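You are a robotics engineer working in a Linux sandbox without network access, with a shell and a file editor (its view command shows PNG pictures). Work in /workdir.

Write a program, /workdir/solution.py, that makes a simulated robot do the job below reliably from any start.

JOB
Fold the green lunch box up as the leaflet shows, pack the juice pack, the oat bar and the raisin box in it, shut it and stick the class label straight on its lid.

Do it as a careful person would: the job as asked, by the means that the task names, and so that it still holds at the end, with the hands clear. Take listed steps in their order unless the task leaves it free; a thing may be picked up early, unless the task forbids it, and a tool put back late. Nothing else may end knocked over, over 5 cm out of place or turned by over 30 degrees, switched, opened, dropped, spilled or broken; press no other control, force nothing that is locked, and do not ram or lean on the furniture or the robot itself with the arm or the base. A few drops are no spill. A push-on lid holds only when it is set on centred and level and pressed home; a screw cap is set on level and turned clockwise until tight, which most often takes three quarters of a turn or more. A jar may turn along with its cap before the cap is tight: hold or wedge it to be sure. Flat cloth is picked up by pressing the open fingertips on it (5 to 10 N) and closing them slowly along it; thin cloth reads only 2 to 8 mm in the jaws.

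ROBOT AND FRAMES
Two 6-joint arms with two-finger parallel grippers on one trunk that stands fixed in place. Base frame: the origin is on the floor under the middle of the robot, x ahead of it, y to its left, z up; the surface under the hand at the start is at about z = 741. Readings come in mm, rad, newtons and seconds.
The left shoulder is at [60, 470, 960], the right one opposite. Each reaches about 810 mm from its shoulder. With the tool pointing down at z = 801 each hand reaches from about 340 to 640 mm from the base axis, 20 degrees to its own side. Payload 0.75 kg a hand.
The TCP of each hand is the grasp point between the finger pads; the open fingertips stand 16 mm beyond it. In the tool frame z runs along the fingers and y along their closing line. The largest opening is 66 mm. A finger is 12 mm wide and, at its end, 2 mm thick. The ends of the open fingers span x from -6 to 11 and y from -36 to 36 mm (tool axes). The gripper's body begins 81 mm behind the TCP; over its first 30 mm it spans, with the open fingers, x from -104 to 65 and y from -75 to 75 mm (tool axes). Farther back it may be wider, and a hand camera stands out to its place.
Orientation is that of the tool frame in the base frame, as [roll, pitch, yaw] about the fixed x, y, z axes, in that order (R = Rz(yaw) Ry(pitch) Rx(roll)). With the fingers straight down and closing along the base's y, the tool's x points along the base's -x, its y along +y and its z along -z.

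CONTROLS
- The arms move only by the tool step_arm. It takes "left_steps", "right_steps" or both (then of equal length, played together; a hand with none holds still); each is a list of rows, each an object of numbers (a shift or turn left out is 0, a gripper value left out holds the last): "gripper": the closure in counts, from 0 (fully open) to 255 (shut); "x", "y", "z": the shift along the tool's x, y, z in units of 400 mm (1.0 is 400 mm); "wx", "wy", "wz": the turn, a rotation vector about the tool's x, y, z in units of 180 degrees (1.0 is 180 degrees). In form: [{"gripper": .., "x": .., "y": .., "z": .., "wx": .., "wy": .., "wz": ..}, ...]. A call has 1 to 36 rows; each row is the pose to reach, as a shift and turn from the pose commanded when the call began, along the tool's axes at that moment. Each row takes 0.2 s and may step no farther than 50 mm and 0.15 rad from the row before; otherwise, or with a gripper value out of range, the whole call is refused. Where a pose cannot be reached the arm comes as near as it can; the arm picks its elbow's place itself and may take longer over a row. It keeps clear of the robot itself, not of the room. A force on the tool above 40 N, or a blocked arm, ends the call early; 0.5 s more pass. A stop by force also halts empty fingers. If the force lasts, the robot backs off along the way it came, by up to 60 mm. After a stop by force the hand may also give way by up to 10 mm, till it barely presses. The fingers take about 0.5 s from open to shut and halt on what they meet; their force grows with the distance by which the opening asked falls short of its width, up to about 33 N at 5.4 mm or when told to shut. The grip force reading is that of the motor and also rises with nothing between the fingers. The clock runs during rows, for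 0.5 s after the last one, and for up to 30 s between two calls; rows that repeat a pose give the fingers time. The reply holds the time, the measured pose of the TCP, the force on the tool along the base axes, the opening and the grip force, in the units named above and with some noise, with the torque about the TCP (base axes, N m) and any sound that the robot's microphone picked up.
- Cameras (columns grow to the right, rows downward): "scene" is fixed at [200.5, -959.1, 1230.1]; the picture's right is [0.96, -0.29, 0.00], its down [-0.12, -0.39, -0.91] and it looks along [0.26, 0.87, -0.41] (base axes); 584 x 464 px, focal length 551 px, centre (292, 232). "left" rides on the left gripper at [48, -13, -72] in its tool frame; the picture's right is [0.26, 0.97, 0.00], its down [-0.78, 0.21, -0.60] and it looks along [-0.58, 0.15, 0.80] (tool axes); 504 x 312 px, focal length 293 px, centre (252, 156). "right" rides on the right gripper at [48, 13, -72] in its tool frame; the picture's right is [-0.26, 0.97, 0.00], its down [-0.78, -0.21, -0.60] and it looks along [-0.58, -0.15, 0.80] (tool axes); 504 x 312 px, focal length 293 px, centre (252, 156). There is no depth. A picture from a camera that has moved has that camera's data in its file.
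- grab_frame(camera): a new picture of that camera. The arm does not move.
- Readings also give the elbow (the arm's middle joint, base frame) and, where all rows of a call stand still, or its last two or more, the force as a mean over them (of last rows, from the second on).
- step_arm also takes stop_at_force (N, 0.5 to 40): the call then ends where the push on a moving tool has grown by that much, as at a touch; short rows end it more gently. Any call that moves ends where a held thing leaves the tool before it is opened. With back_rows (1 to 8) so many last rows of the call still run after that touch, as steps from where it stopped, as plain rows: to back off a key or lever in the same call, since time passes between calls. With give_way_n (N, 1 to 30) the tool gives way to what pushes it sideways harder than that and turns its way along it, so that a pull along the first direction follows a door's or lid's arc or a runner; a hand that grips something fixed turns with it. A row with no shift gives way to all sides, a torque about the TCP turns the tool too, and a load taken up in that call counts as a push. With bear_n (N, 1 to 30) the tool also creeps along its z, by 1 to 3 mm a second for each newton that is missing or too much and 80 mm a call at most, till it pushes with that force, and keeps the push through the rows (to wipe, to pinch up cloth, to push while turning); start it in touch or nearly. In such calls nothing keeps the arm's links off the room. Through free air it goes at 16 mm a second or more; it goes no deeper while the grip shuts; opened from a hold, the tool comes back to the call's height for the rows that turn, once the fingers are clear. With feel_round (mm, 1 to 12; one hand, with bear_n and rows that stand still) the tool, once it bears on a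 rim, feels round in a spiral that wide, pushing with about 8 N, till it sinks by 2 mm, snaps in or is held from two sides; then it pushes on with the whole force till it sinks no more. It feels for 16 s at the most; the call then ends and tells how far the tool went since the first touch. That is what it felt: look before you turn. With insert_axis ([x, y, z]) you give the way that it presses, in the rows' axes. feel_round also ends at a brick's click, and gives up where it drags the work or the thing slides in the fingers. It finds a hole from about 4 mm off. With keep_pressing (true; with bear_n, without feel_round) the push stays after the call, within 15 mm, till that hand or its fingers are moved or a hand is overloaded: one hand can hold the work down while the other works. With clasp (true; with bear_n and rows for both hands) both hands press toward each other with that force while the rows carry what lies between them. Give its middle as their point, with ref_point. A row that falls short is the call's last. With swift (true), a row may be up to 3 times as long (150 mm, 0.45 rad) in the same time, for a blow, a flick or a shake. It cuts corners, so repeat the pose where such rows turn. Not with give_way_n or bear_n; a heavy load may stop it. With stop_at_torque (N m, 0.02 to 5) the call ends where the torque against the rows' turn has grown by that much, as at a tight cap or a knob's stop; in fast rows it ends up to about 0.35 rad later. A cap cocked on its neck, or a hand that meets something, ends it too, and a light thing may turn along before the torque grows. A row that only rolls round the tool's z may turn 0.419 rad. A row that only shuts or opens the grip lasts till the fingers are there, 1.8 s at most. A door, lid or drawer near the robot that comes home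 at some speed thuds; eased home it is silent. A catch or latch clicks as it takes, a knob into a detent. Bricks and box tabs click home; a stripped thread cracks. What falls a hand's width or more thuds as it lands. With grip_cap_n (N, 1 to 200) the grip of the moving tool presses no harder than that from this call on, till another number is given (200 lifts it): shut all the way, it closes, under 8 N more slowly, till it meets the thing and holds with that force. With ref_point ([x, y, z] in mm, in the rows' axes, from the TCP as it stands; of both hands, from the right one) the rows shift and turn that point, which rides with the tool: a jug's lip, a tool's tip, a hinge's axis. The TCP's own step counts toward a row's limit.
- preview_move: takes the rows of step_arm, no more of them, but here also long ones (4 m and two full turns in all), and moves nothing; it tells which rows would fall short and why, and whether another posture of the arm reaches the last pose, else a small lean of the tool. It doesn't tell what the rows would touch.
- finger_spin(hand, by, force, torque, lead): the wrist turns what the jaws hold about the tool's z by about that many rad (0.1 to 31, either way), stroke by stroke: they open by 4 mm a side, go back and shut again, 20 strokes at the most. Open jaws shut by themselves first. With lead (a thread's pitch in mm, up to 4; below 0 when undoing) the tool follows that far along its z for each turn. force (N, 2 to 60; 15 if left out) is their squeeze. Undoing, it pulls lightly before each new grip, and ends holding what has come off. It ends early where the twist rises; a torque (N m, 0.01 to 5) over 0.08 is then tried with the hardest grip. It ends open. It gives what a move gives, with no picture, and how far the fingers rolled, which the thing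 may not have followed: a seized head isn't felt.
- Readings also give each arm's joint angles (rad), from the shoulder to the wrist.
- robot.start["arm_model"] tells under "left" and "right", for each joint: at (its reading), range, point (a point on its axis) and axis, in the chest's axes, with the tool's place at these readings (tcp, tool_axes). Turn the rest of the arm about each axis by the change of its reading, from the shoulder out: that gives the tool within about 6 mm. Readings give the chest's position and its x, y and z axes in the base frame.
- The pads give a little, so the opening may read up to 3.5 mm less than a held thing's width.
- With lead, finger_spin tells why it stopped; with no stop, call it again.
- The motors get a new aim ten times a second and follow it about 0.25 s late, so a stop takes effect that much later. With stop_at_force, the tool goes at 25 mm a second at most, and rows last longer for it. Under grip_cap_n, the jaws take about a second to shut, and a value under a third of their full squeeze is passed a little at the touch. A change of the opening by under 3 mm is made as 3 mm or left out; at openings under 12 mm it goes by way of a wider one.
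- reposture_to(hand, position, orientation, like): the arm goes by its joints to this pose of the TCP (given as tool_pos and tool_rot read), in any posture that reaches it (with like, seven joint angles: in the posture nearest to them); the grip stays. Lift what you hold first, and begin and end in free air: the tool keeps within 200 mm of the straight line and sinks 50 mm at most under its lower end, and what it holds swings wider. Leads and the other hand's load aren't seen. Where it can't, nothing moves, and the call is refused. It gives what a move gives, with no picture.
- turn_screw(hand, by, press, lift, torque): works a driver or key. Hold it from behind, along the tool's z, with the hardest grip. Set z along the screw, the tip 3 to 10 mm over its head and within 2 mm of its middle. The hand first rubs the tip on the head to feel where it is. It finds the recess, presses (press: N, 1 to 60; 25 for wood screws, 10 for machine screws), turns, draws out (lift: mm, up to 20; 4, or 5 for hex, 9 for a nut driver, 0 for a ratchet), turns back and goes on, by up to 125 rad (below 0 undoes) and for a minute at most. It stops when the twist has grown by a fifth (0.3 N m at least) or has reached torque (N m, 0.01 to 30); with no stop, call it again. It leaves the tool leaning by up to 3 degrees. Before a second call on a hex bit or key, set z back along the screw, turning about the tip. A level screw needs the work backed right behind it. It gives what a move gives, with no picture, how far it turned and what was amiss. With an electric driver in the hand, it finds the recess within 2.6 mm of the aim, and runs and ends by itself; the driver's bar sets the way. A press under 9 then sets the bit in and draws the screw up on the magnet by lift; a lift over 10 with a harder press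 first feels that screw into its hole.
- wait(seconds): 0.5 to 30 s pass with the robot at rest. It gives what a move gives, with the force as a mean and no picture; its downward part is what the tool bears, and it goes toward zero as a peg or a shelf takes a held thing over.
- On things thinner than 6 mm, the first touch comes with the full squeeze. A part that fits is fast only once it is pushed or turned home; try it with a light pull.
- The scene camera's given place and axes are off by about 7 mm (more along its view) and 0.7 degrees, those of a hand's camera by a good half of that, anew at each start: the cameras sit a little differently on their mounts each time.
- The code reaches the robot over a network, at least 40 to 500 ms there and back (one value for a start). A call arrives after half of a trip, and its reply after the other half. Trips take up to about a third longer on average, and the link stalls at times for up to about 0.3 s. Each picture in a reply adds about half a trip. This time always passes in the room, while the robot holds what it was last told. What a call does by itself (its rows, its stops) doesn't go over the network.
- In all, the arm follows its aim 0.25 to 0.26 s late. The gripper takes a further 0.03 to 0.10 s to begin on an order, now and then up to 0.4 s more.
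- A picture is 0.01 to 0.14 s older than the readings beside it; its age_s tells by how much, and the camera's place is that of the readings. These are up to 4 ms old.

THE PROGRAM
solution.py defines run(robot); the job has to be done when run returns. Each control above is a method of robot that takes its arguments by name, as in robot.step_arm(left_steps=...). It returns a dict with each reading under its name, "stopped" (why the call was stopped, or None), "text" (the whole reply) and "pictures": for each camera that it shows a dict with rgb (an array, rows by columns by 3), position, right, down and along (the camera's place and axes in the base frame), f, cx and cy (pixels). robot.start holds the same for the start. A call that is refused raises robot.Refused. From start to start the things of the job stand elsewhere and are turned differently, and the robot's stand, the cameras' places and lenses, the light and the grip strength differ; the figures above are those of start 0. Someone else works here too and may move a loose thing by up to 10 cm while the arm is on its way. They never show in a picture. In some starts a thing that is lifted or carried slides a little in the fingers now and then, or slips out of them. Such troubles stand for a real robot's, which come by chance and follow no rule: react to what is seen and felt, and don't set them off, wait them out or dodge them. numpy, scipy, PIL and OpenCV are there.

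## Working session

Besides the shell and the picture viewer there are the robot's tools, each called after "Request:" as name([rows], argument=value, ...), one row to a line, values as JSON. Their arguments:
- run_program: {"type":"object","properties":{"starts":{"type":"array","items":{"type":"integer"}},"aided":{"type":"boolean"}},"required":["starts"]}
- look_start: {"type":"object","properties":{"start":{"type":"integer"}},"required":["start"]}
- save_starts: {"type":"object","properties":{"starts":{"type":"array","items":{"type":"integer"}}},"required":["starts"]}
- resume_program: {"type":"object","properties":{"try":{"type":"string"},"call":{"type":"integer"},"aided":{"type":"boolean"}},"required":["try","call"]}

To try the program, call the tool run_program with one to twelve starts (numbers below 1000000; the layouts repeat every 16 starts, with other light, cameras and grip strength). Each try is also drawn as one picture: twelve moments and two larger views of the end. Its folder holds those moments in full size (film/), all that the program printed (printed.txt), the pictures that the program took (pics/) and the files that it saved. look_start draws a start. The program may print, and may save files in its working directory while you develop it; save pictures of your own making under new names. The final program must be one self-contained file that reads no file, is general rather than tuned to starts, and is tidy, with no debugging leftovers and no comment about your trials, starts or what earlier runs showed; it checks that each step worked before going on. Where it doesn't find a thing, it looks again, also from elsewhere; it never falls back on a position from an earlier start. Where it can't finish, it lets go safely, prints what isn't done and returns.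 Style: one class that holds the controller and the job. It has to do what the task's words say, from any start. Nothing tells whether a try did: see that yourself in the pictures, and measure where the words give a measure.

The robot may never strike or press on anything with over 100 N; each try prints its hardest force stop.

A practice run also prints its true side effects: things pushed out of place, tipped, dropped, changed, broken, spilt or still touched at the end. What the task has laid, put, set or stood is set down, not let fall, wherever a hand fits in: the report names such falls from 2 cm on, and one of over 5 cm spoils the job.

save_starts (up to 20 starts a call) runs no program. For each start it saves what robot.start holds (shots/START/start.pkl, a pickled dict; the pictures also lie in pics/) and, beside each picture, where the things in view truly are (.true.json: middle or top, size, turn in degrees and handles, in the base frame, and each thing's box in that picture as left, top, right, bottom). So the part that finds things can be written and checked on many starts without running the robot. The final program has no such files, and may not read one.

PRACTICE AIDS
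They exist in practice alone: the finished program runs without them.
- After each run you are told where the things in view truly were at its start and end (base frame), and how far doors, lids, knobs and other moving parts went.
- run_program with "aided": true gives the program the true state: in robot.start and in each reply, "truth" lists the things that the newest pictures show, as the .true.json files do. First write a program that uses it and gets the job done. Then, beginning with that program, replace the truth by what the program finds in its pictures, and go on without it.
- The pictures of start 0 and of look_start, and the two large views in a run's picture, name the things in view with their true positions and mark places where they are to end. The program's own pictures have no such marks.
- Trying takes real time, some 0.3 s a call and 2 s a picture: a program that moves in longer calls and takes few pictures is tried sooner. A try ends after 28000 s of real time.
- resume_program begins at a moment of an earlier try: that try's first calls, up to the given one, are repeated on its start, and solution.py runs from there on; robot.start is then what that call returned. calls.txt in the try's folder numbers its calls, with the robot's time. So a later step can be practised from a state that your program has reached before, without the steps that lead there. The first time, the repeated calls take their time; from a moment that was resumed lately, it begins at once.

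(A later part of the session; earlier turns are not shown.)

```bash
cd /workdir/dev && cat harness.py build.py && sed -n 74,92p ../runs/121_start10/calls.txt | cut -c1-200; grep ^DO ../runs/118_start10/out.txt | head -8
```

```text
import builtins,pickle,base64,zlib,time,traceback
np.set_printoptions(precision=1,suppress=True,linewidth=220)
MOCK=None
_out=open('out.txt','w')
def print(*a): builtins.print(*[x[:150] if isinstance(x,str) and x.startswith('Setback') else x for x in a],file=_out,flush=True)
TN={'front':'front wall','back':'back wall','lid':'lid','flap':'tuck flap'}
for _s in SIDES:
    TN.update({f'{_s} front ear':f'{_s} front ear',f'{_s} back ear':f'{_s} back ear',f'{_s} outer':f'{_s} outer wall',f'{_s} top':f'{_s} wall top',f'{_s} inner':f'{_s} inner wall',f'{_s} wing':f'{_s} lid wing'})
def abbr(n): return ''.join(w[0] for w in n.split()) if ' ' in n else {'lid':'lid'}.get(n,n[:2])
class Spy:
    def __init__(s,r): s.r=r; s.start=r.start; s.Refused=r.Refused; s.n=0; s.truth={}; s.new={}; s.note(r.start); s.log=[]
    def note(s,L):
        s.new={t['name'].replace('green lunch box ',''):t for t in L.get('truth') or []}; s.truth.update(s.new)
    def __getattr__(s,name):
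        def call(**k):
            L=getattr(s.r,name)(**k); s.n+=1; s.note(L)
            if name!='grab_frame':
                extra=[l for l in L['text'].split('\n') if not l.startswith(('left_','right_','t:','chest','left joints','right joints','stops so far'))]
                if extra: print('  !',s.n,' '.join(extra).split(';')[0][:110])
            return L
        return call
KEEP=('aim','adrift','push','variant','command','friction','opening','hand','things','casts','state','covariance','load','workers','table','memory','clicks','done','tries','packed','middle','on_table')
class Dev(LunchBoxJob):
    verbose=0; cheat=False
    def __init__(s,robot):
        super().__init__(Spy(robot)); s.obs=[]; s.pics={}; s.ck={}; s.finds=[]
        if CKPT:
            d=pickle.loads(zlib.decompress(base64.b85decode(CKPT))); s.robot.n=d.pop('n'); s.robot.truth=d.pop('truth'); s.__dict__.update(d); s.load=None
    def mark(s,name):
        s.ck[name]=pickle.dumps(dict({k:getattr(s,k) for k in KEEP if hasattr(s,k) and k!='load'},n=s.robot.n,truth=s.robot.truth)); print('== MARK',name,s.robot.n,'t',s.reply['t'],'cpu',round(time.process_time()))
    def prepare(s,cam,pic):
        v=super().prepare(cam,pic); v.n=s.robot.n
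        s.pics[v.n,cam]=dict(pic={k:x for k,x in pic.items() if k!='rgb'},reply={k:x for k,x in s.reply.items() if k not in('pictures','truth','text','arm_model')},truth=s.robot.new,state=s.state.copy())
        return v
    def brief(s,T=None):
        T=s.robot.new if T is None else T; b=T.get('green lunch box'); o=''
        if b: o='d%s %.1f t%s '%(apply(inv(s.footing()),vec(*b['centre'])-1.5*Z),wrap(b['yaw']-s.state[YAW]),b['tilt'])
        return o+' '.join('%s=%.0f'%(abbr(n),T[t]['now']) for n,t in TN.items() if t in T and abs(T[t]['now']-s.angle(n))>1.5)
    def observe(s,views,doubts=None,*a,**k):
        s.obs.append(dict(views=[(v.n,v.camera) for v in views],doubts=doubts,a=a,k=k,state=s.state.copy(),cov=s.covariance.copy(),things=pickle.dumps({n:(t.body.corners,t.pose) for n,t in s.things.items()}),casts={c:[np.median(x,0)] if x else [] for c,x in s.casts.items()},truth=dict(s.robot.truth)))
        old=s.state.copy(); ok=super().observe(views,doubts,*a,**k); T={}
        for v in views: T.update(s.pics[v.n,v.camera]['truth'])
        s.obs[-1].update(after=s.state.copy(),seen=T,ok=ok)
        print('obs%d'%(len(s.obs)-1),views[-1].n,''.join(v.camera[0] for v in views),'ok' if ok else 'FAIL','%d/%d'%s.quality[::-1],'mv %.0f %.0f'%(norm((s.state-old)[:2]),(s.state-old)[YAW]),' '.join('%s:%.0f'%(abbr(n) if n!='floor' else 'tip',s.angle(n)) for n,p in s.panels.items() if abs(s.state-old)[p.index]>2),'|',s.brief(T))
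        if s.cheat:
            for n,t in TN.items():
                if t in T and abs(T[t]['now']-s.angle(n))>3: s.state[s.panels[n].index]=T[t]['now']
        return ok
    chunk=0
    def move(s,w,*a,**k):
        if s.chunk and len(w)>s.chunk+2:
            p=k.get('push',0); p0=s.push
            for i in range(0,len(w),s.chunk): s.move(w[i:i+s.chunk],*a,**dict(k,push=p and p0+(p-p0)*min(1,(i+s.chunk)/len(w))))
            return
        try: super().move(w,*a,**k)
        finally:
            if s.verbose:
                R=s.footing()[:3,:3]
                print('  mv',s.robot.n,'err',(apply(s.tool(),TIP)-apply(w[-1][0],TIP))@R,'F',(np.array(s.reply[s.hand+'_contact_force'])@R).round(),'w %.0f/%.1f %.0f'%(w[-1][1],s.width(),s.reply[s.hand+'_gripper_force']),'p%.0f'%s.push,*([np.int32(1000*(s.read_joints(s.hand)-s.aim[s.hand])),''.join('-0+'[int(round(f))+1] for f in s.friction[s.hand])] if s.verbose>1 else []))
            if s.trace: s.S('  >')
    trace=False; shown={}
    def S(s,tag,all=False):
        s.robot.grab_frame(camera='scene'); T=s.robot.truth; b=T['green lunch box']; o=[]
        for n,t in TN.items():
            if t in T and abs(T[t]['now']-s.shown.get(n,0))>1.5: o.append('%s=%.0f'%(abbr(n),T[t]['now'])); s.shown[n]=T[t]['now']
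        if s.handpics: s.robot.grab_frame(camera=s.hand)
        if o or tag!='  >': print(tag,s.robot.n,'t%.0f w%.1f p%.0f'%(s.reply['t'],s.width(),s.push),'box %.0f %.0f'%tuple(apply(inv(s.footing()),vec(*b['centre']))[:2]),round(wrap(b['yaw']-s.state[YAW])),b['tilt'],*o)
    def perform(s,*strokes,**k):
        def spy(st):
            if hasattr(st.act,'spied'): return st
            def act(legs,**v):
                d=s.state[:3]-SHOULDER[s.hand]
                print('DO',s.last,'t%.0f'%s.reply['t'],st.name.replace(' the ',' '),s.hand[0],*[x if isinstance(x,str) else np.int32(x[:2,3] if np.ndim(x)==2 else x) for x in v.values()],'@%.0f %.0f %.0f'%(*s.state[:2],wrap(s.state[YAW])),'r%.0f/%.0f'%(norm(d[:2]),wrap(s.state[YAW]-bearing(d))))
                if MOCK: MOCK.doing=st.name
                if st.name.split()[0] in s.watch: s.trace=True
                try: return st.act(legs,**v)
                finally:
                    s.trace=False
                    if st.name.split()[0] in('lift','fold','lock','shut','right'): s.S('  =')
                    if st.name.split()[0] in('pack','stick','press'): s.items()
            act.spied=1; return st._replace(act=act)
        return super().perform(*map(spy,strokes),**k)
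    def get_ready(s,*a):
        r=super().get_ready(*a)
        s.ck['s%d'%s.robot.n]=pickle.dumps(dict({k:getattr(s,k) for k in KEEP if hasattr(s,k) and k!='load'},n=s.robot.n,truth=s.robot.truth)); s.last=s.robot.n
        return r
    watch=(); caps=dict(lift=5,fold=5,lock=0,shut=2,pack=3,set=3,take=5,stick=1,clear=3)
    def is_stuck(s):
        return s.setbacks>3 or any(c>s.caps.get(n.split()[0],99) for n,c in s.tries.items() if not (n.split()[0] in('lock','shut') and n.split()[2] in s.done))
    def T(s,r,chunk=0,hand=False):
        def act(legs,**v):
            s.trace=True; s.chunk=chunk; s.handpics=hand
            try: r.act(legs,**v)
            finally: s.trace=False; s.chunk=0; s.handpics=False
        return r._replace(act=act)
    handpics=False
    def items(s):
        if MOCK: return
        T=s.robot.truth; b=T['back wall']; yaw=bearing(b['axis']); yaw=s.state[YAW]+wrap(yaw-s.state[YAW],180)
        B=shift(vec(*b['centre'][:2],s.state[TABLE]))@turn(Z,yaw)@shift(-54*Y)
        print('  items',*['%s %s %.0f t%s;'%(n[:3],apply(inv(B),vec(*T[n]['centre'])).round(),wrap(T[n]['yaw']-yaw,180),T[n]['tilt']) for n in list(FOOD)+['class label'] if n in T and norm(vec(*T[n]['centre'])-B[:3,3])<120])
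    def find(s,view,name,near,reach):
        rec=dict(view=(view.n,view.camera),name=name,near=near,reach=reach,state=s.state.copy(),things=pickle.dumps({n:(t.body.corners,t.pose) for n,t in s.things.items()}),casts={c:[np.median(x,0)] if x else [] for c,x in s.casts.items()})
        ok=super().find(view,name,near,reach); t=s.pics[view.n,view.camera]['truth'].get({'feeder':'class label'}.get(name,name)); s.finds.append(dict(rec,truth=t))
        if t and view.camera!='scene':
            P=shift(vec(*t['centre']))@turn(Z,t['yaw']); D=inv(P)@s.things[name].pose if ok else None
            if not ok or s.lk<.75 or norm(D[:2,3])>15 or abs(wrap(bearing(D[:,0]),180))>4:
                print('find%d'%(len(s.finds)-1),view.n,name,reach,'%.2f'%s.lk,*([D[:3,3],round(wrap(bearing(D[:,0]),180))] if ok else ['FAIL']))
                if s.cheat and name in FOOD and (not ok or norm(D[:2,3])>9 or abs(wrap(bearing(D[:,0]),180))>8):
                    P[2,3]=s.state[TABLE]+FOOD[name][2]/2; s.things[name]=SimpleNamespace(body=solid(corners(*np.outer(FOOD[name],(-.5,.5)))),pose=P); ok=True
        return ok
    def glimpse(s,*a):
        r=super().glimpse(*a); s.lk=r[0]; return r
    lk=1
    def why(s,st,hand='left',chart=True):
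        make,variants,moving=st.plan,st.variants,st.moving
        R=np.arange(260,661,50); A=np.arange(-180,180,10); M=np.full((len(R),len(A)),-1.); PP=s.panel_poses()
        for v in variants:
            poses,_=s.course(make(**v)); B=[(b,p) for p in poses for b in [s.lens[hand]]+s.gripper]
            g={n:s.gap(B,apply(PP[n],s.panels[n].body.cloud)) for n in s.panels if n not in moving}; g['table']=min(apply(p,b.corners)[:,2].min() for b,p in B)-s.state[TABLE]
            bad={n:round(x) for n,x in g.items() if x<1}
            if bad: print(*v.values(),bad); continue
            mv=np.array([[s.footing(s.placed((60+r,SHOULDER[hand][1],a))) for a in A] for r in R])@inv(s.footing())
            for b in(1,-1): M=np.maximum(M,s.joint_room(s.inverse(hand,mv[:,:,None]@np.array(poses),b)))
        d=s.state[:3]-SHOULDER[hand]; print('    -180     -90      0        90   now r %.0f yaw %.0f'%(norm(d[:2]),wrap(s.state[YAW]-bearing(d))))
        for r,m in zip(R,M):
            if chart and m.max()>0: print(r,''.join('#' if x>.15 else '+' if x>0 else '.' for x in m))
    def check_things(s):
        T=s.robot.truth; o=''
        for n,t in s.things.items():
            k={'feeder':'class label'}.get(n,n)
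            if k in T: o+=' %s %s %.1f'%(n[:3],t.pose[:3,3]-T[k]['centre'],wrap(bearing(t.pose[:,0])-T[k]['yaw'],180))
        print('things',o)
    def angles(s,cam='scene'):
        s.snap(cam); T=s.robot.truth; print('   now',' '.join('%s=%.0f'%(abbr(n),T[t]['now']) for n,t in TN.items() if t in T and abs(T[t]['now'])>2))
def run(robot):
    j=Dev(robot)
    try: test(j)
    except Exception as e: print(*['%s:%d'%(f.name,f.lineno) for f in traceback.extract_tb(e.__traceback__)][1:],repr(e))
    finally:
        j.mark('end'); pickle.dump(dict(obs=j.obs,pics=j.pics,ck=j.ck,finds=j.finds),open('log.pkl','wb'))
# usage: build.py [try mark] < test.py
import sys,glob,pickle,base64,zlib
src=''.join(open(f).read() for f in sorted(glob.glob('/workdir/dev/src/*.py')))
ck=''
if len(sys.argv)>2:
    d=min(glob.glob(f'/workdir/runs/{sys.argv[1]}*'),key=len); b=pickle.load(open(d+'/log.pkl','rb'))['ck'][sys.argv[2]]
    ck=base64.b85encode(zlib.compress(b)).decode(); print('resume',d.split('/')[-1],pickle.loads(b)['n'])
t=sys.stdin.read(); open('/workdir/dev/last_test.py','w').write(t)
s=src+'\nCKPT=%r\n'%ck+open('/workdir/dev/harness.py').read()+t
compile(s,'s','exec'); open('/workdir/solution.py','w').write(s)
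74 166.2 s grab_frame
75 171.1 s step_arm
76 171.4 s grab_frame
77 172.0 s grab_frame
78 174.5 s step_arm
79 175.5 s step_arm
80 176.6 s step_arm
81 177.8 s step_arm
82 178.8 s step_arm
83 180.1 s step_arm
84 181.6 s step_arm
85 188.5 s step_arm
86 191.0 s step_arm
87 192.4 s step_arm
88 194.3 s step_arm
89 196.0 s step_arm
90 196.3 s grab_frame
91 196.9 s grab_frame
92 198.1 s grab_frame
DO 38 t108 drag box l 28 0 @208 640 -23 r225/-72
DO 50 t125 lift right front ear l 52 -12 1 @259 642 -23 r263/-64
DO 64 t150 lift right front ear l 52 -12 1 @260 642 -24 r264/-65
DO 78 t175 lift right front ear l 45 -12 1 @255 650 -27 r265/-69
DO 92 t198 lift right front ear l 52 -12 1 @253 655 -30 r267/-74
DO 106 t221 fold front l 65 35 1 @251 660 -32 r269/-77
DO 119 t281 slide box l [62 90] 45 1 45 @271 670 -39 r290/-83
DO 130 t312 fold front l 140 38 35 25 1 @311 676 -34 r325/-74
```

```bash
cd /workdir/dev && cat src/10_arm.py
```

```text
    # ---- Kinematics and motion ----

    @staticmethod
    def links(hand, q):
        """Poses of the waist, upper arm, forearm, rolled forearm, wrist and tool."""
        q = np.degrees(q)
        offset = np.degrees(ELBOW_OFFSET)
        waist = shift(SHOULDER[hand]) @ turn(Z, q[0])
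        upper = waist @ turn(Y, q[1] + offset)
        fore = upper @ shift(UPPER_ARM * Z) @ turn(Y, q[2] - offset)
        rolled = fore @ shift(FOREARM * Z) @ turn(Z, q[3])
        wrist = rolled @ turn(Y, q[4])
        return waist, upper, fore, rolled, wrist, wrist @ shift(HAND * Z) @ turn(Z, q[5])

    def forward(self, hand, q):
        return self.links(hand, q)[-1]

    @staticmethod
    def inverse(hand, poses, bend):
        """Joint angles for each pose, with the wrist bent down (bend = 1) or up (-1)."""
        poses = np.asarray(poses)
        x, y, z = np.moveaxis(poses[..., :3, 3] - HAND * poses[..., :3, 2] - SHOULDER[hand], -1, 0)
        waist = np.arctan2(y, x)
        elbow = np.arccos(np.clip((x * x + y * y + z * z - UPPER_ARM ** 2 - FOREARM ** 2) / (2 * UPPER_ARM * FOREARM), -1, 1))
        shoulder = np.arctan2(np.hypot(x, y), z) - np.arctan2(FOREARM * np.sin(elbow), UPPER_ARM + FOREARM * np.cos(elbow))
        x, y, z = np.moveaxis(poses[..., :3, :3], (-2, -1), (0, 1))
        x, y = x * np.cos(waist) + y * np.sin(waist), y * np.cos(waist) - x * np.sin(waist)
        x, z = x * np.cos(shoulder + elbow) - z * np.sin(shoulder + elbow), z * np.cos(shoulder + elbow) + x * np.sin(shoulder + elbow)
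        return np.stack([waist, shoulder - ELBOW_OFFSET, elbow + ELBOW_OFFSET, np.arctan2(bend * y[2], bend * x[2]),
                         bend * np.arccos(np.clip(z[2], -1, 1)), np.arctan2(bend * z[1], -bend * z[0])], -1)

    @staticmethod
    def joint_room(qs):
        """How far (rad) a run of postures keeps from the joints' ends, from a straight wrist and from a jump."""
        room = np.minimum(np.minimum(qs - JOINT_LOW, JOINT_HIGH - qs), np.abs(qs[..., 4:5]) - 0.2).min((-2, -1))
        return np.minimum(room, 0.8 - np.abs(np.diff(qs, axis=-2)).max((-2, -1), initial=0))

    @staticmethod
    def lag(q, direction):
        """How far the soft joints stay behind their aim, by friction and by the arm's weight."""
        _, upper, fore, rolled, _, tool = LunchBoxJob.links('left', np.r_[0, q[1:]])
        hand = np.cross(tool[:3, :3] @ vec(-10, 0, 85), -0.00736 * Z)
        elbow = hand[1] + 0.01128 * (rolled[0, 3] - fore[0, 3])
        shoulder = elbow + 0.0207 * (fore[0, 3] - upper[0, 3])
        sag = vec(0, 2.89 * shoulder, 2.03 * elbow, 15 * hand @ fore[:3, 2], 10 * hand @ rolled[:3, 1], 40 * hand @ tool[:3, 2])
        return (direction * vec(2.5, 3.6 + 1.5 * abs(shoulder), 5.5, 2.5, 4, 2.5) - sag) / 1000

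    def offsets(self, hand):
        """The true joint angles less their readings."""
        return np.radians(self.state[BLOCK[hand]:BLOCK[hand] + 6])

    def read_pose(self, hand):
        pose = shift(self.reply[hand + '_tool_pos'])
        pose[:3, :3] = Rotation.from_euler('xyz', self.reply[hand + '_tool_rot']).as_matrix()
        return pose

    def read_joints(self, hand):
        return np.delete(np.array(self.reply[hand + '_joint angles'], float), 2) * JOINT_SIGN[hand]

    def posture(self, hand):
        return self.read_joints(hand) + self.offsets(hand)

    def tool(self):
        """Where the working hand truly is."""
        return self.forward(self.hand, self.posture(self.hand))

    def width(self):
        return self.reply[self.hand + '_gripper_width']

    def reposture(self, hand, q):
        pose = self.forward(hand, q)
        self.call('reposture_to', hand=hand, position=pose[:3, 3].tolist(), like=np.insert(q * JOINT_SIGN[hand], 2, 0).tolist(),
                  orientation=Rotation.from_matrix(pose[:3, :3]).as_euler('xyz').tolist())
        self.command[hand], self.aim[hand] = pose, self.read_joints(hand)
        self.adrift.discard(hand)

    def drive(self, hand, qs, openings, **options):
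        """Runs a hand through postures (as read), one a row, aiming ahead by the joints' lag."""
        poses = []
        for q in qs:
            self.friction[hand] = np.clip(self.friction[hand] + (q - self.aim[hand]) / 0.001, -1, 1)
            self.aim[hand] = q
            poses.append(self.forward(hand, q + self.lag(q, self.friction[hand])))
        poses, openings = self.rows([(self.command[hand], self.opening[hand])] + list(zip(poses, openings)),
                                    *(1 + 2 * options.get('swift', False)) * vec(49, 8.4))
        openings = self.in_steps(self.opening[hand], openings)
        for first in range(0, len(poses), 36):
            base, rows = self.command[hand], []
            for pose, opening in zip(poses[first:first + 36], openings[first:]):
                values = np.r_[apply(inv(base), pose[:3, 3]) / 400, turn_between(base, pose) / 180,
                               np.clip(255 * (1 - opening / OPEN), 0, 255)]
                rows.append(dict(zip(('x', 'y', 'z', 'wx', 'wy', 'wz', 'gripper'), values.tolist())))
            self.call('step_arm', **{hand + '_steps': rows}, **options)
            self.command[hand], self.opening[hand] = pose, opening
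            if self.reply['stopped']:
                self.command[hand], self.aim[hand] = self.read_pose(hand), self.read_joints(hand)
                self.push = 0.0
                self.adrift.add(hand)
                raise (Slipped if 'left the tool' in self.reply['stopped'] else Setback)(self.reply['stopped'])

    @staticmethod
    def rows(waypoints, stride=32.0, swing=6.0):
        """Cuts the way between (pose, opening) waypoints into rows; the first waypoint is left out."""
        poses, openings = [], []
        for (a, wide_a), (b, wide_b) in zip(waypoints, waypoints[1:]):
            n = int(np.ceil(max(norm(b[:3, 3] - a[:3, 3]) / stride, norm(turn_between(a, b)) / swing,
                                abs(wide_b - wide_a) / min(stride, 22), 0.01)))
            for share in np.arange(1, n + 1) / n:
                poses.append(blend(a, b, share))
                openings.append(wide_a + share * (wide_b - wide_a))
        return poses, openings

    def move(self, waypoints, stride=32.0, swing=6.0, dwell=0, push=0.0, **options):
        """Moves the working hand through (true pose, opening) waypoints; by the last it presses down with push (N)."""
        hand = self.hand
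        q = self.aim[hand] + self.offsets(hand)
        q -= self.push * self.give(q)
        poses, openings = self.rows([(self.forward(hand, q), self.opening[hand])] + list(waypoints), stride, swing)
        qs = self.inverse(hand, poses + poses[-1:] * dwell, np.sign(q[4]))
        if self.joint_room(np.vstack([q, qs])) < -0.1:
            raise Setback('the hand cannot follow the way')
        qs += [force * self.give(q) for q, force in zip(qs, np.linspace(push and self.push, push, len(qs) + 1)[1:])]
        self.push = push
        self.drive(hand, qs - self.offsets(hand), openings + openings[-1:] * dwell, **options)

    def insist(self, waypoints, **how):
        """A move in which card may slide out from between the fingers."""
        for waypoint in waypoints:
            for _ in range(6):
                with contextlib.suppress(Slipped):
                    self.move([waypoint], **how)
                    break

    def settle(self, waypoint, tolerance=1.0):
        """Takes out what is left of the servo error at a waypoint in free air."""
        for _ in range(4):
            if np.abs(apply(self.tool(), TIP) - apply(waypoint[0], TIP)).max() < tolerance:
                return
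            self.aim[self.hand] = self.read_joints(self.hand)
            self.move([waypoint])

    def give(self, q):
        """How far the joints yield to one newton on the fingertips from below."""
        links = self.links(self.hand, q)
        tip = apply(links[-1], TIP)
        return SOFTNESS * [np.cross(tip - link[:3, 3], -Z) @ link[:3, axis] for link, axis in zip(links, JOINT_AXES)]

    @staticmethod
    def in_steps(present, openings):
        """The gripper makes no change under 3 mm, so it is led to its last opening in larger ones."""
        result = [openings[-1]]
        for opening in openings[-2::-1]:
            change = opening - result[0]
            result.insert(0, result[0] if abs(change) < 1.7 else result[0] + np.sign(change) * max(abs(change), 3.3))
        for i, opening in enumerate(result):
            if abs(opening - present) >= 3 or opening in (0, OPEN):
                break
            result[i] = present
        return result

    def bear_down(self, waypoints, most, **how):
        """A move against springy card, with as much push (N) as it takes to keep the fingertips at their height."""
        for waypoint in waypoints:
            push = self.push
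            self.insist([waypoint], push=push, **how)
            wanted = np.clip(push + self.held_up(waypoint) / self.softness(), 0, most)
            if abs(self.held_up(waypoint)) > 2.5 and wanted != push:
                self.insist([waypoint], push=wanted)

    def press(self, waypoint, push):
        """Presses down at a waypoint by degrees, up to a push (N) or till the arm nears its force limit."""
        while self.push < push and norm(self.reply[self.hand + '_contact_force']) < 31:
            self.move([waypoint], push=min(self.push + 5, push))

    def wait(self, seconds):
        self.call('wait', seconds=seconds)

    def softness(self):
        """How far (mm) the fingertips yield to one newton from below."""
        q = self.posture(self.hand)
        return apply(self.tool() - self.forward(self.hand, q + self.give(q)), TIP)[2]

    def held_up(self, waypoint):
        """How far the fingertips stand above a waypoint."""
        return apply(self.tool() - waypoint[0], TIP)[2]

    def call(self, control, **arguments):
        try:
            self.reply = getattr(self.robot, control)(**arguments)
        except self.robot.Refused as refusal:
            raise Setback(str(refusal)) from None
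        self.clicks += sum(line.count('click') for line in self.reply['text'].splitlines() if line.startswith('heard'))
```

```bash
cd /workdir/dev && python3 build.py 121_start10 s74 <<'E'
def test(j):
    j.verbose=1
    j.perform(j.T(j.pinching('right front ear'),0,True))
E
```

```text
resume 121_start10 74
```

Request:
resume_program(try="121_start10", call=74, aided=true)

```text
start 10: the program ran to its end; ended at 210 s after 42 calls; force stops 0; side effects: none; picture: runs/122_start10/film.png
truly, at the start (base frame, mm): green lunch box middle [195.0, 639.0, 743.0], turned -23.0 degrees; juice pack middle [663.0, 507.0, 757.0], turned -70.0 degrees; green lunch box inside top [197.0, 642.0, 745.0], turned -23.0 degrees; oat bar middle [500.0, 650.0, 750.0], turned 118.0 degrees; raisin box middle [487.0, 450.0, 751.0], turned 134.0 degrees; class label middle [19.0, 917.0, 817.0], turned -7.0 degrees; green lunch box right front ear middle [272.0, 517.0, 743.0], turned to -0.0 degrees (shut 90.0, open 0.0); green lunch box right inner wall middle [371.0, 563.0, 743.0], turned to 0.0 degrees (shut 90.0, open 0.0); green lunch box right wall top middle [342.0, 576.0, 743.0], turned to 0.0 degrees (shut 90.0, open 0.0); green lunch box right outer wall middle [312.0, 588.0, 743.0], turned to -0.0 degrees (shut 90.0, open 0.0); green lunch box front wall middle [163.0, 563.0, 743.0], turned to 0.0 degrees (shut 90.0, open 0.0); green lunch box right back ear middle [337.0, 667.0, 743.0], turned to 0.0 degrees (shut 90.0, open 0.0)
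truly, at the end (base frame, mm): green lunch box middle [233.0, 650.0, 743.0], turned -30.0 degrees; juice pack middle [663.0, 507.0, 757.0], turned -70.0 degrees; green lunch box inside top [235.0, 654.0, 745.0], turned -30.0 degrees; oat bar middle [500.0, 650.0, 750.0], turned 118.0 degrees; raisin box middle [487.0, 450.0, 751.0], turned 134.0 degrees; class label middle [19.0, 917.0, 817.0], turned -7.0 degrees; green lunch box right front ear middle [295.0, 520.0, 743.0], turned to 0.0 degrees (shut 90.0, open 0.0); green lunch box right outer wall middle [343.0, 586.0, 743.0], turned to 0.0 degrees (shut 90.0, open 0.0); green lunch box right wall top middle [371.0, 570.0, 743.0], turned to 0.0 degrees (shut 90.0, open 0.0); green lunch box right inner wall middle [399.0, 554.0, 743.0], turned to 0.0 degrees (shut 90.0, open 0.0); green lunch box front wall middle [192.0, 579.0, 743.0], turned to 0.0 degrees (shut 90.0, open 0.0); green lunch box right back ear middle [377.0, 662.0, 743.0], turned to 0.0 degrees (shut 90.0, open 0.0); green lunch box back wall middle [275.0, 722.0, 743.0], turned to -0.0 degrees (shut 90.0, open 0.0); green lunch box right lid wing middle [409.0, 739.0, 743.0], turned to 0.0 degrees (shut 90.0, open 0.0); green lunch box left front ear middle [89.0, 639.0, 743.0], turned to 0.0 degrees (shut 90.0, open 0.0); green lunch box left outer wall middle [123.0, 714.0, 743.0], turned to 0.0 degrees (shut 90.0, open 0.0)
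truly, parts that move: green lunch box right front ear turns from 90 (shut) to 0 (open) degrees: -0 at the start, -0 to 0.9 on the way, 0 at the end; green lunch box right inner wall turns from 90 (shut) to 0 (open) degrees: 0 at the start, 0 to 0 on the way, 0 at the end; green lunch box right wall top turns from 90 (shut) to 0 (open) degrees: 0 at the start, 0 to 0 on the way, 0 at the end; green lunch box right outer wall turns from 90 (shut) to 0 (open) degrees: -0 at the start, -0 to -0 on the way, 0 at the end; green lunch box front wall turns from 90 (shut) to 0 (open) degrees: 0 at the start, 0 to 0 on the way, 0 at the end; green lunch box right back ear turns from 90 (shut) to 0 (open) degrees: 0 at the start, 0 to 0 on the way, 0 at the end; green lunch box back wall turns from 90 (shut) to 0 (open) degrees: -0 at the start, -0 to -0 on the way, -0 at the end; green lunch box left front ear turns from 90 (shut) to 0 (open) degrees: -0 at the start, -0 to -0 on the way, 0 at the end
```

```bash
cd /workdir/dev && cut -c1-130 ../runs/122_start10/out.txt; sed -n 75,116p ../runs/122_start10/calls.txt | awk '{printf "%s:%s ", $1, substr($4,1,4)}'; ls ../runs/122_start10/pics | grep png | tr '\n' ' '
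```

```text
obs0 77 sl ok 174/185 mv 1 -0  | d[-12.1  -5.3   0.4] 0.4 t0 
DO 74 t171 lift right front ear l 52 -12 1 @263 633 -25 r260/-64
  mv 78 err [-0.1  2.9  2.5] F [2. 2. 4.] w 66/66.0 0 p0
  mv 81 err [0.6 2.1 1.9] F [1. 2. 3.] w 66/66.0 0 p0
  mv 84 err [0.6 2.1 1.9] F [0. 2. 3.] w 66/66.0 0 p0
  mv 87 err [0.6 2.1 1.9] F [1. 1. 3.] w 66/66.0 0 p0
  mv 90 err [0.6 2.1 1.9] F [1. 1. 4.] w 66/66.0 0 p0
  mv 93 err [0.2 1.9 2.4] F [1. 1. 3.] w 66/66.0 0 p0
  mv 96 err [-0.4  2.4  0.4] F [-1. -2. 16.] w 66/65.8 0 p18
  mv 99 err [0.5 2.5 1.3] F [2. 1. 2.] w 0/0.0 25 p18
  mv 102 err [-3.2  3.  -3.4] F [1. 1. 2.] w 0/0.0 25 p15
  mv 105 err [1.3 2.5 2.7] F [ 1.  2. -7.] w 60/59.5 0 p0
  mv 108 err [0.3 1.6 1.9] F [-2. -0. -5.] w 66/65.5 0 p0
  mv 111 err [-1.   1.4  1. ] F [-0. -1. -5.] w 66/65.5 0 p0
obs1 114 sl ok 176/189 mv 25 -5 rfe:17 | d[-10.6  -6.5   0.4] -0.0 t0 rfe=0
  = 116 t207 w65.5 p0 box -11 -6 0 0
== MARK end 116 t 207.0 cpu 2
75:step 76:grab 77:grab 78:step 79:grab 80:grab 81:step 82:grab 83:grab 84:step 85:grab 86:grab 87:step 88:grab 89:grab 90:step 91:grab 92:grab 93:step 94:grab 95:grab 96:step 97:grab 98:grab 99:step 100:grab 101:grab 102:step 103:grab 104:grab 105:step 106:grab 107:grab 108:step 109:grab 110:grab 111:step 112:grab 113:grab 114:grab 115:grab 116:grab 094_scene.png 096_scene.png 097_left.png 099_scene.png 100_left.png 102_scene.png 103_left.png 105_scene.png 106_left.png 108_scene.png 109_left.png 111_scene.png 112_left.png 114_scene.png 115_left.png 117_scene.png 118_left.png 120_scene.png 121_left.png 123_scene.png 124_left.png 126_scene.png 127_left.png 129_scene.png 130_left.png 132_scene.png 133_left.png 134_left.png 135_scene.png 136_scene.png 
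```

```bash
cd /workdir/dev && python3 pv.py 122_start10 2 1.2 95 98 101 104
```

```text
(no output)
```

View /tmp/m.png

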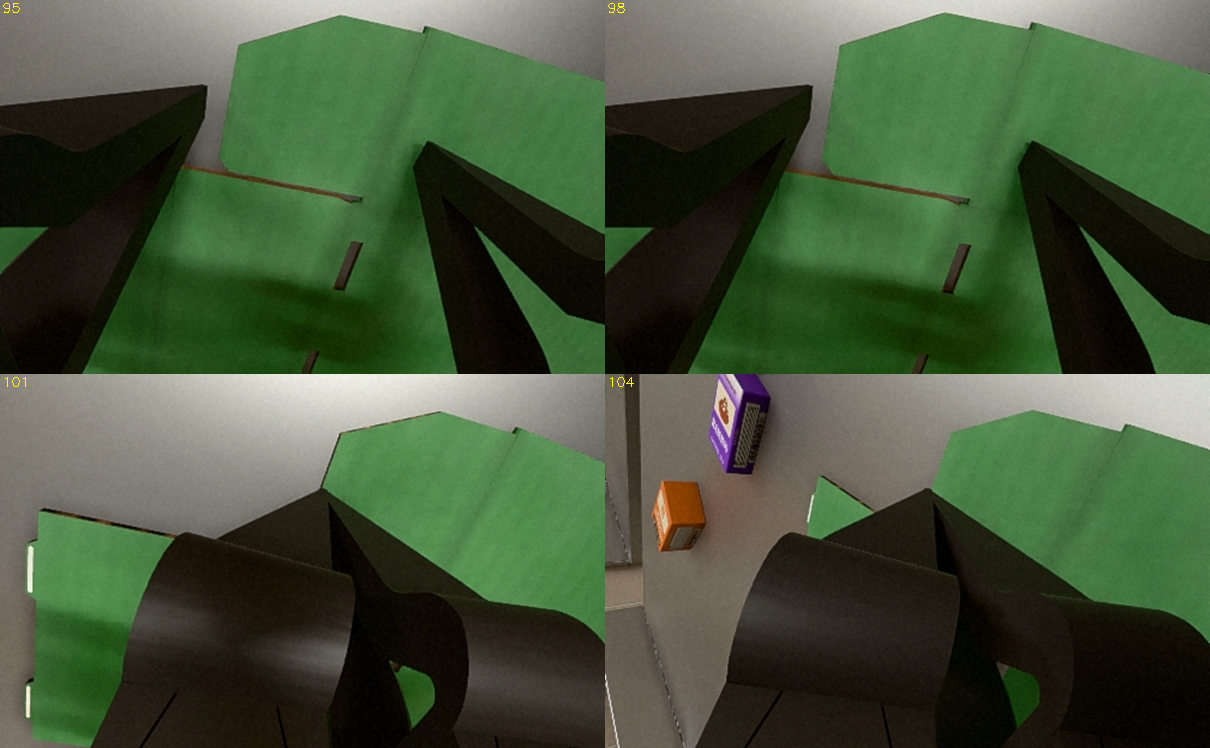

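```bash
cd /workdir/runs && cat > /tmp/ps.py <<'E'
import glob,re,sys
for d in sorted(glob.glob('/workdir/runs/*')):
    if int(d.split('/')[-1][:3])<int(sys.argv[1]): continue
    try: L=open(d+'/out.txt').read().split('\n')
    except: continue
    if not L[0].startswith('obs0 3'): continue
    o=[];last=None
    for i,l in enumerate(L):
        m=re.match(r'DO (\d+) t\d+ lift (\w)\w+ (\w)\w+ ear (\w) (\d+) (-?\d+) (-?\d) .* r(\d+)/',l)
        if m:
            ob=next(x for x in L[i+1:] if x.startswith('obs'))
            mv=re.search(r'mv (\d+)',ob)[1]; nm=m[2]+m[3]+'e'
            a=re.search(nm+r'=(-?\d+)',ob) or re.search(nm+r':(-?\d+)',ob)
            o.append(('| %s%s r%s p%s: '%(nm,m[4],m[8],m[6]) if nm!=last else '')+'%s(mv%s)'%(a[1] if a else '-',mv)); last=nm
    print(d.split('/')[-1],*o)
E
python3 /tmp/ps.py 95
```

```text
095_start1
095_start11
095_start13
095_start15
095_start2
095_start4 | rber r520 p-78: 21(mv5) 23(mv6) 30(mv6)
095_start5
095_start7
101_start1 | rfel r495 p-12: 25(mv5) 31(mv5)
101_start11 | rfer r543 p0: 12(mv7) 31(mv7) 54(mv2) | rbel r622 p-12: -(mv5)
101_start13 | lfel r485 p12: 8(mv3) 33(mv7) | rbel r507 p0: 24(mv6) 33(mv8)
101_start4 | lfer r473 p12: 3(mv8) 26(mv8) 32(mv5) | rber r458 p12: -1(mv7) 16(mv11) 33(mv6)
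101_start5 | rfel r267 p-12: 1(mv6) 5(mv1) -(mv6) | lbel r286 p0: -(mv6)
101_start7 | lfel r440 p12: 4(mv2) 26(mv4)
113_start0 | rfer r444 p0: 27(mv3) | lber r456 p0: 23(mv7) 31(mv7)
113_start1 | rfel r496 p-12: 20(mv6) 31(mv7) | lbel r403 p-12: 12(mv6) 35(mv3)
113_start11
113_start13
113_start2 | rfel r286 p12: 11(mv7) 35(mv11) | rbel r274 p-12: 11(mv2) 38(mv1)
113_start3 | rfer r551 p0: -(mv3) | lber r436 p0: 30(mv3)
113_start6 | rfer r463 p-12: 33(mv4) | lfer r466 p12: 12(mv7) 33(mv5) | lber r475 p0: 23(mv7) 32(mv8)
113_start7 | lfel r439 p12: 23(mv5) | rfel r462 p0: 28(mv7) | lfel r468 p12: 31(mv5) | lber r590 p12: 28(mv1)
115_start10 | rfel r237 p-12: 0(mv16) 6(mv7) -(mv7) | lbel r308 p0: -(mv6)
115_start11 | rfer r544 p0: 12(mv8) 31(mv7) | lber r452 p-12: 6(mv5) -(mv8)
115_start13 | lfer r438 p0: 20(mv3) 41(mv4) | lber r418 p-12: 33(mv5)
115_start2 | rfel r286 p12: 6(mv4) 31(mv11) | lfel r357 p0: -(mv7) | rbel r332 p-12: 9(mv6) 34(mv10)
115_start3 | rfer r551 p0: -(mv4) | lber r437 p0: -(mv6)
115_start7 | lfel r440 p12: 3(mv6) 30(mv4) | rfel r461 p0: -(mv7) | lber r589 p0: 8(mv2) 33(mv5)
115_start8 | rfel r317 p-12: 6(mv1) 10(mv4) 34(mv7) | lbel r304 p12: 36(mv2)
115_start9 | lfel r526 p0: -(mv7) | rber r485 p12: -(mv4)
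118_start10 | rfel r263 p-12: 1(mv1) 4(mv9) 16(mv6) 33(mv6) | lbel r325 p0: -(mv7)
118_start11 | rfer r543 p0: 16(mv8) 29(mv7) 59(mv3) | lfel r576 p-12: 23(mv7) 32(mv5)
118_start12 | rfel r439 p-12: 5(mv5) 32(mv6) | lfel r431 p12: 34(mv1) | lbel r454 p0: 23(mv8) 37(mv8)
118_start14 | rfel r633 p12: 4(mv2) 32(mv2) | lber r440 p-12: 1(mv3) | rber r437 p12: 35(mv3)
118_start15 | lfer r559 p0: 11(mv8) 37(mv8) | rbel r696 p-12: 25(mv4) 32(mv10)
118_start2 | rfel r287 p12: 8(mv6) 31(mv10) | rbel r328 p-12: 10(mv5) 30(mv11)
118_start8 | rfel r328 p-12: 4(mv4) 31(mv7) | lbel r316 p12: -1(mv3) | rbel r314 p-12: 7(mv3) 31(mv8)
118_start9 | lfel r526 p0: 21(mv8) 31(mv7) | rber r472 p12: 25(mv7)
121_start10 | rfel r249 p-12: -0(mv11) -0(mv24) 0(mv24) -0(mv25) 0(mv12) 0(mv9)
121_start11 | rfer r543 p0: 20(mv3) 33(mv7) | rber r461 p0: 23(mv8) 32(mv6)
121_start13 | lfer r437 p0: 15(mv6) 44(mv2) | lber r413 p0: -(mv10)
121_start18 | rfer r584 p12: 31(mv8) | rber r463 p12: 25(mv6)
121_start21 | rfel r301 p-12: 8(mv5) 32(mv7) | rbel r335 p0: 4(mv2) 31(mv12)
121_start23 | lfer r490 p12: -(mv3) | rfer r492 p-12: 28(mv4) 31(mv5) | rber r341 p12: -(mv6)
121_start26 | rfel r436 p-12: 8(mv6) 29(mv6) | lbel r450 p0: 25(mv7)
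121_start8 | rfel r293 p12: 8(mv2) 12(mv7) 31(mv9) | rbel r245 p12: 35(mv2)
```

```bash
cd /workdir/dev && cat > pin.py <<'E'
def pin(j,ear,dip,push,cap,close=50):
    panel=j.panels[ear]; st=j.pinching(ear)
    def plan(tilt, **place):
        at = j.across(ear, 78 * j.panels[panel.parent].out @ panel.axis, base=j.footing(), **place)
        lean, heel = 90 -dip, vec(-10, CARD / 2)
        return dict(enter=[at(heel + polar(height, lean), lean, OPEN, INNER) for height in (75, 20, 7)],
                    touch=[at(heel + polar(1, lean), lean, OPEN, INNER)],
                    press=[at(heel, lean, OPEN, INNER)],
                    lift=[(at(heel, lean, 60.8, INNER)[0], close)])
    legs=plan(52,pitch=-12,flip=1)
    j.move(legs['enter'][:1]); j.sees('box'); legs=plan(52,pitch=-12,flip=1); p0=vec(*j.robot.truth['green lunch box']['centre'])
    j.move(legs['enter'], stride=15); j.settle(legs['enter'][-1], 1.2); F=[]
    def f(): F.append('%.0f/%.1f'%(j.reply[j.hand+'_contact_force'][2],j.held_up(legs['press'][0])))
    f(); j.move(legs['touch'], stride=4); f()
    j.move(legs['press'], dwell=2, push=push); f()
    j.insist(legs['lift'][:1], stride=OPEN, dwell=5, push=push, grip_cap_n=cap); f(); w=j.width()
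    j.insist([(legs['lift'][0][0],OPEN)],dwell=2,push=push/3); j.insist(legs['enter'][::-1], grip_cap_n=FULL_GRIP); j.review()
    print('PIN',dip,push,cap,F,'w',w,'moved',(vec(*j.robot.truth['green lunch box']['centre'])-p0)@j.footing()[:3,:3])
E
(cat pin.py; cat <<'E'
def test(j):
    ear='right front ear'; st,hand,q,v=j.choose(j.pinching(ear)); j.travel(hand,q,OPEN); print(j.state[21:34])
    for a in ((2.6,28,9),(0.5,18,9),(0.5,28,9),(-1,18,9),(1.5,28,9),(2.6,18,6),(2.6,18,9)): pin(j,ear,*a)
E
) | python3 build.py 121_start10 s74
```

```text
resume 121_start10 74
```

Request:
resume_program(try="121_start10", call=74, aided=true)

```text
start 10: the program ran to its end; ended at 309 s after 120 calls; force stops 0; side effects: none; picture: runs/123_start10/film.png
truly, at the start (base frame, mm): green lunch box middle [195.0, 639.0, 743.0], turned -23.0 degrees; juice pack middle [663.0, 507.0, 757.0], turned -70.0 degrees; green lunch box inside top [197.0, 642.0, 745.0], turned -23.0 degrees; oat bar middle [500.0, 650.0, 750.0], turned 118.0 degrees; raisin box middle [487.0, 450.0, 751.0], turned 134.0 degrees; class label middle [19.0, 917.0, 817.0], turned -7.0 degrees; green lunch box right front ear middle [272.0, 517.0, 743.0], turned to -0.0 degrees (shut 90.0, open 0.0); green lunch box right inner wall middle [371.0, 563.0, 743.0], turned to 0.0 degrees (shut 90.0, open 0.0); green lunch box right wall top middle [342.0, 576.0, 743.0], turned to 0.0 degrees (shut 90.0, open 0.0); green lunch box right outer wall middle [312.0, 588.0, 743.0], turned to -0.0 degrees (shut 90.0, open 0.0); green lunch box front wall middle [163.0, 563.0, 743.0], turned to 0.0 degrees (shut 90.0, open 0.0); green lunch box right back ear middle [337.0, 667.0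, 743.0], turned to 0.0 degrees (shut 90.0, open 0.0)
truly, at the end (base frame, mm): green lunch box middle [231.0, 654.0, 743.0], turned -30.0 degrees; juice pack middle [663.0, 507.0, 757.0], turned -70.0 degrees; green lunch box inside top [233.0, 657.0, 745.0], turned -30.0 degrees; oat bar middle [500.0, 650.0, 750.0], turned 118.0 degrees; raisin box middle [487.0, 450.0, 751.0], turned 134.0 degrees; class label middle [19.0, 917.0, 817.0], turned -7.0 degrees; green lunch box right front ear middle [292.0, 523.0, 743.0], turned to 0.2 degrees (shut 90.0, open 0.0); green lunch box right outer wall middle [341.0, 589.0, 743.0], turned to 0.0 degrees (shut 90.0, open 0.0); green lunch box right wall top middle [369.0, 573.0, 743.0], turned to 0.0 degrees (shut 90.0, open 0.0); green lunch box right inner wall middle [396.0, 557.0, 743.0], turned to 0.0 degrees (shut 90.0, open 0.0); green lunch box front wall middle [189.0, 582.0, 743.0], turned to -0.0 degrees (shut 90.0, open 0.0); green lunch box right back ear middle [374.0, 664.0, 743.0], turned to 0.0 degrees (shut 90.0, open 0.0); green lunch box back wall middle [273.0, 726.0, 743.0], turned to -0.0 degrees (shut 90.0, open 0.0); green lunch box right lid wing middle [407.0, 742.0, 743.0], turned to 0.0 degrees (shut 90.0, open 0.0); green lunch box left front ear middle [87.0, 643.0, 743.0], turned to 0.0 degrees (shut 90.0, open 0.0); green lunch box left outer wall middle [121.0, 718.0, 743.0], turned to -0.0 degrees (shut 90.0, open 0.0)
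truly, parts that move: green lunch box right front ear turns from 90 (shut) to 0 (open) degrees: -0 at the start, -0 to 2.1 on the way, 0.2 at the end; green lunch box right inner wall turns from 90 (shut) to 0 (open) degrees: 0 at the start, 0 to 0 on the way, 0 at the end; green lunch box right wall top turns from 90 (shut) to 0 (open) degrees: 0 at the start, 0 to 0 on the way, 0 at the end; green lunch box right outer wall turns from 90 (shut) to 0 (open) degrees: -0 at the start, -0 to -0 on the way, 0 at the end; green lunch box front wall turns from 90 (shut) to 0 (open) degrees: 0 at the start, 0 to 0 on the way, -0 at the end; green lunch box right back ear turns from 90 (shut) to 0 (open) degrees: 0 at the start, 0 to 0 on the way, 0 at the end; green lunch box back wall turns from 90 (shut) to 0 (open) degrees: -0 at the start, -0 to -0 on the way, -0 at the end; green lunch box left outer wall turns from 90 (shut) to 0 (open) degrees: 0 at the start, 0 to 0 on the way, -0 at the end
```

```bash
cd /workdir/dev && grep -v ^obs ../runs/123_start10/out.txt | cut -c1-150
```

```text
[ 1.3  0.3 -0.3 -3.6 -3.5 -2.3 -0.2  0.3  0.2 -5.1  0.3 -5.2 -0.1]
PIN 2.6 28 9 ['2/8.7', '3/2.3', '24/-0.4', '7/-0.3'] w 58.0 moved [-1.8  1.4  0. ]
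PIN 0.5 18 9 ['1/8.0', '3/3.0', '9/-0.5', '-3/-0.2'] w 50.2 moved [-5.4  1.8  0. ]
PIN 0.5 28 9 ['2/8.4', '3/2.6', '20/-0.8', '7/-0.6'] w 59.5 moved [-1.3  0.4  0. ]
PIN -1 18 9 ['4/9.9', '4/3.1', '12/-0.6', '-2/-0.4'] w 51.4 moved [-4.9  0.7  0. ]
PIN 1.5 28 9 ['3/9.4', '4/3.2', '20/-0.7', '4/-0.2'] w 59.4 moved [-2.7  0.8  0. ]
PIN 2.6 18 6 ['2/9.3', '4/3.1', '13/0.0', '-3/0.2'] w 49.9 moved [-4.6  2.   0. ]
PIN 2.6 18 9 ['2/8.6', '4/4.2', '10/-0.1', '-2/0.3'] w 49.6 moved [-6.   2.3  0. ]
== MARK end 194 t 308.2 cpu 6
```

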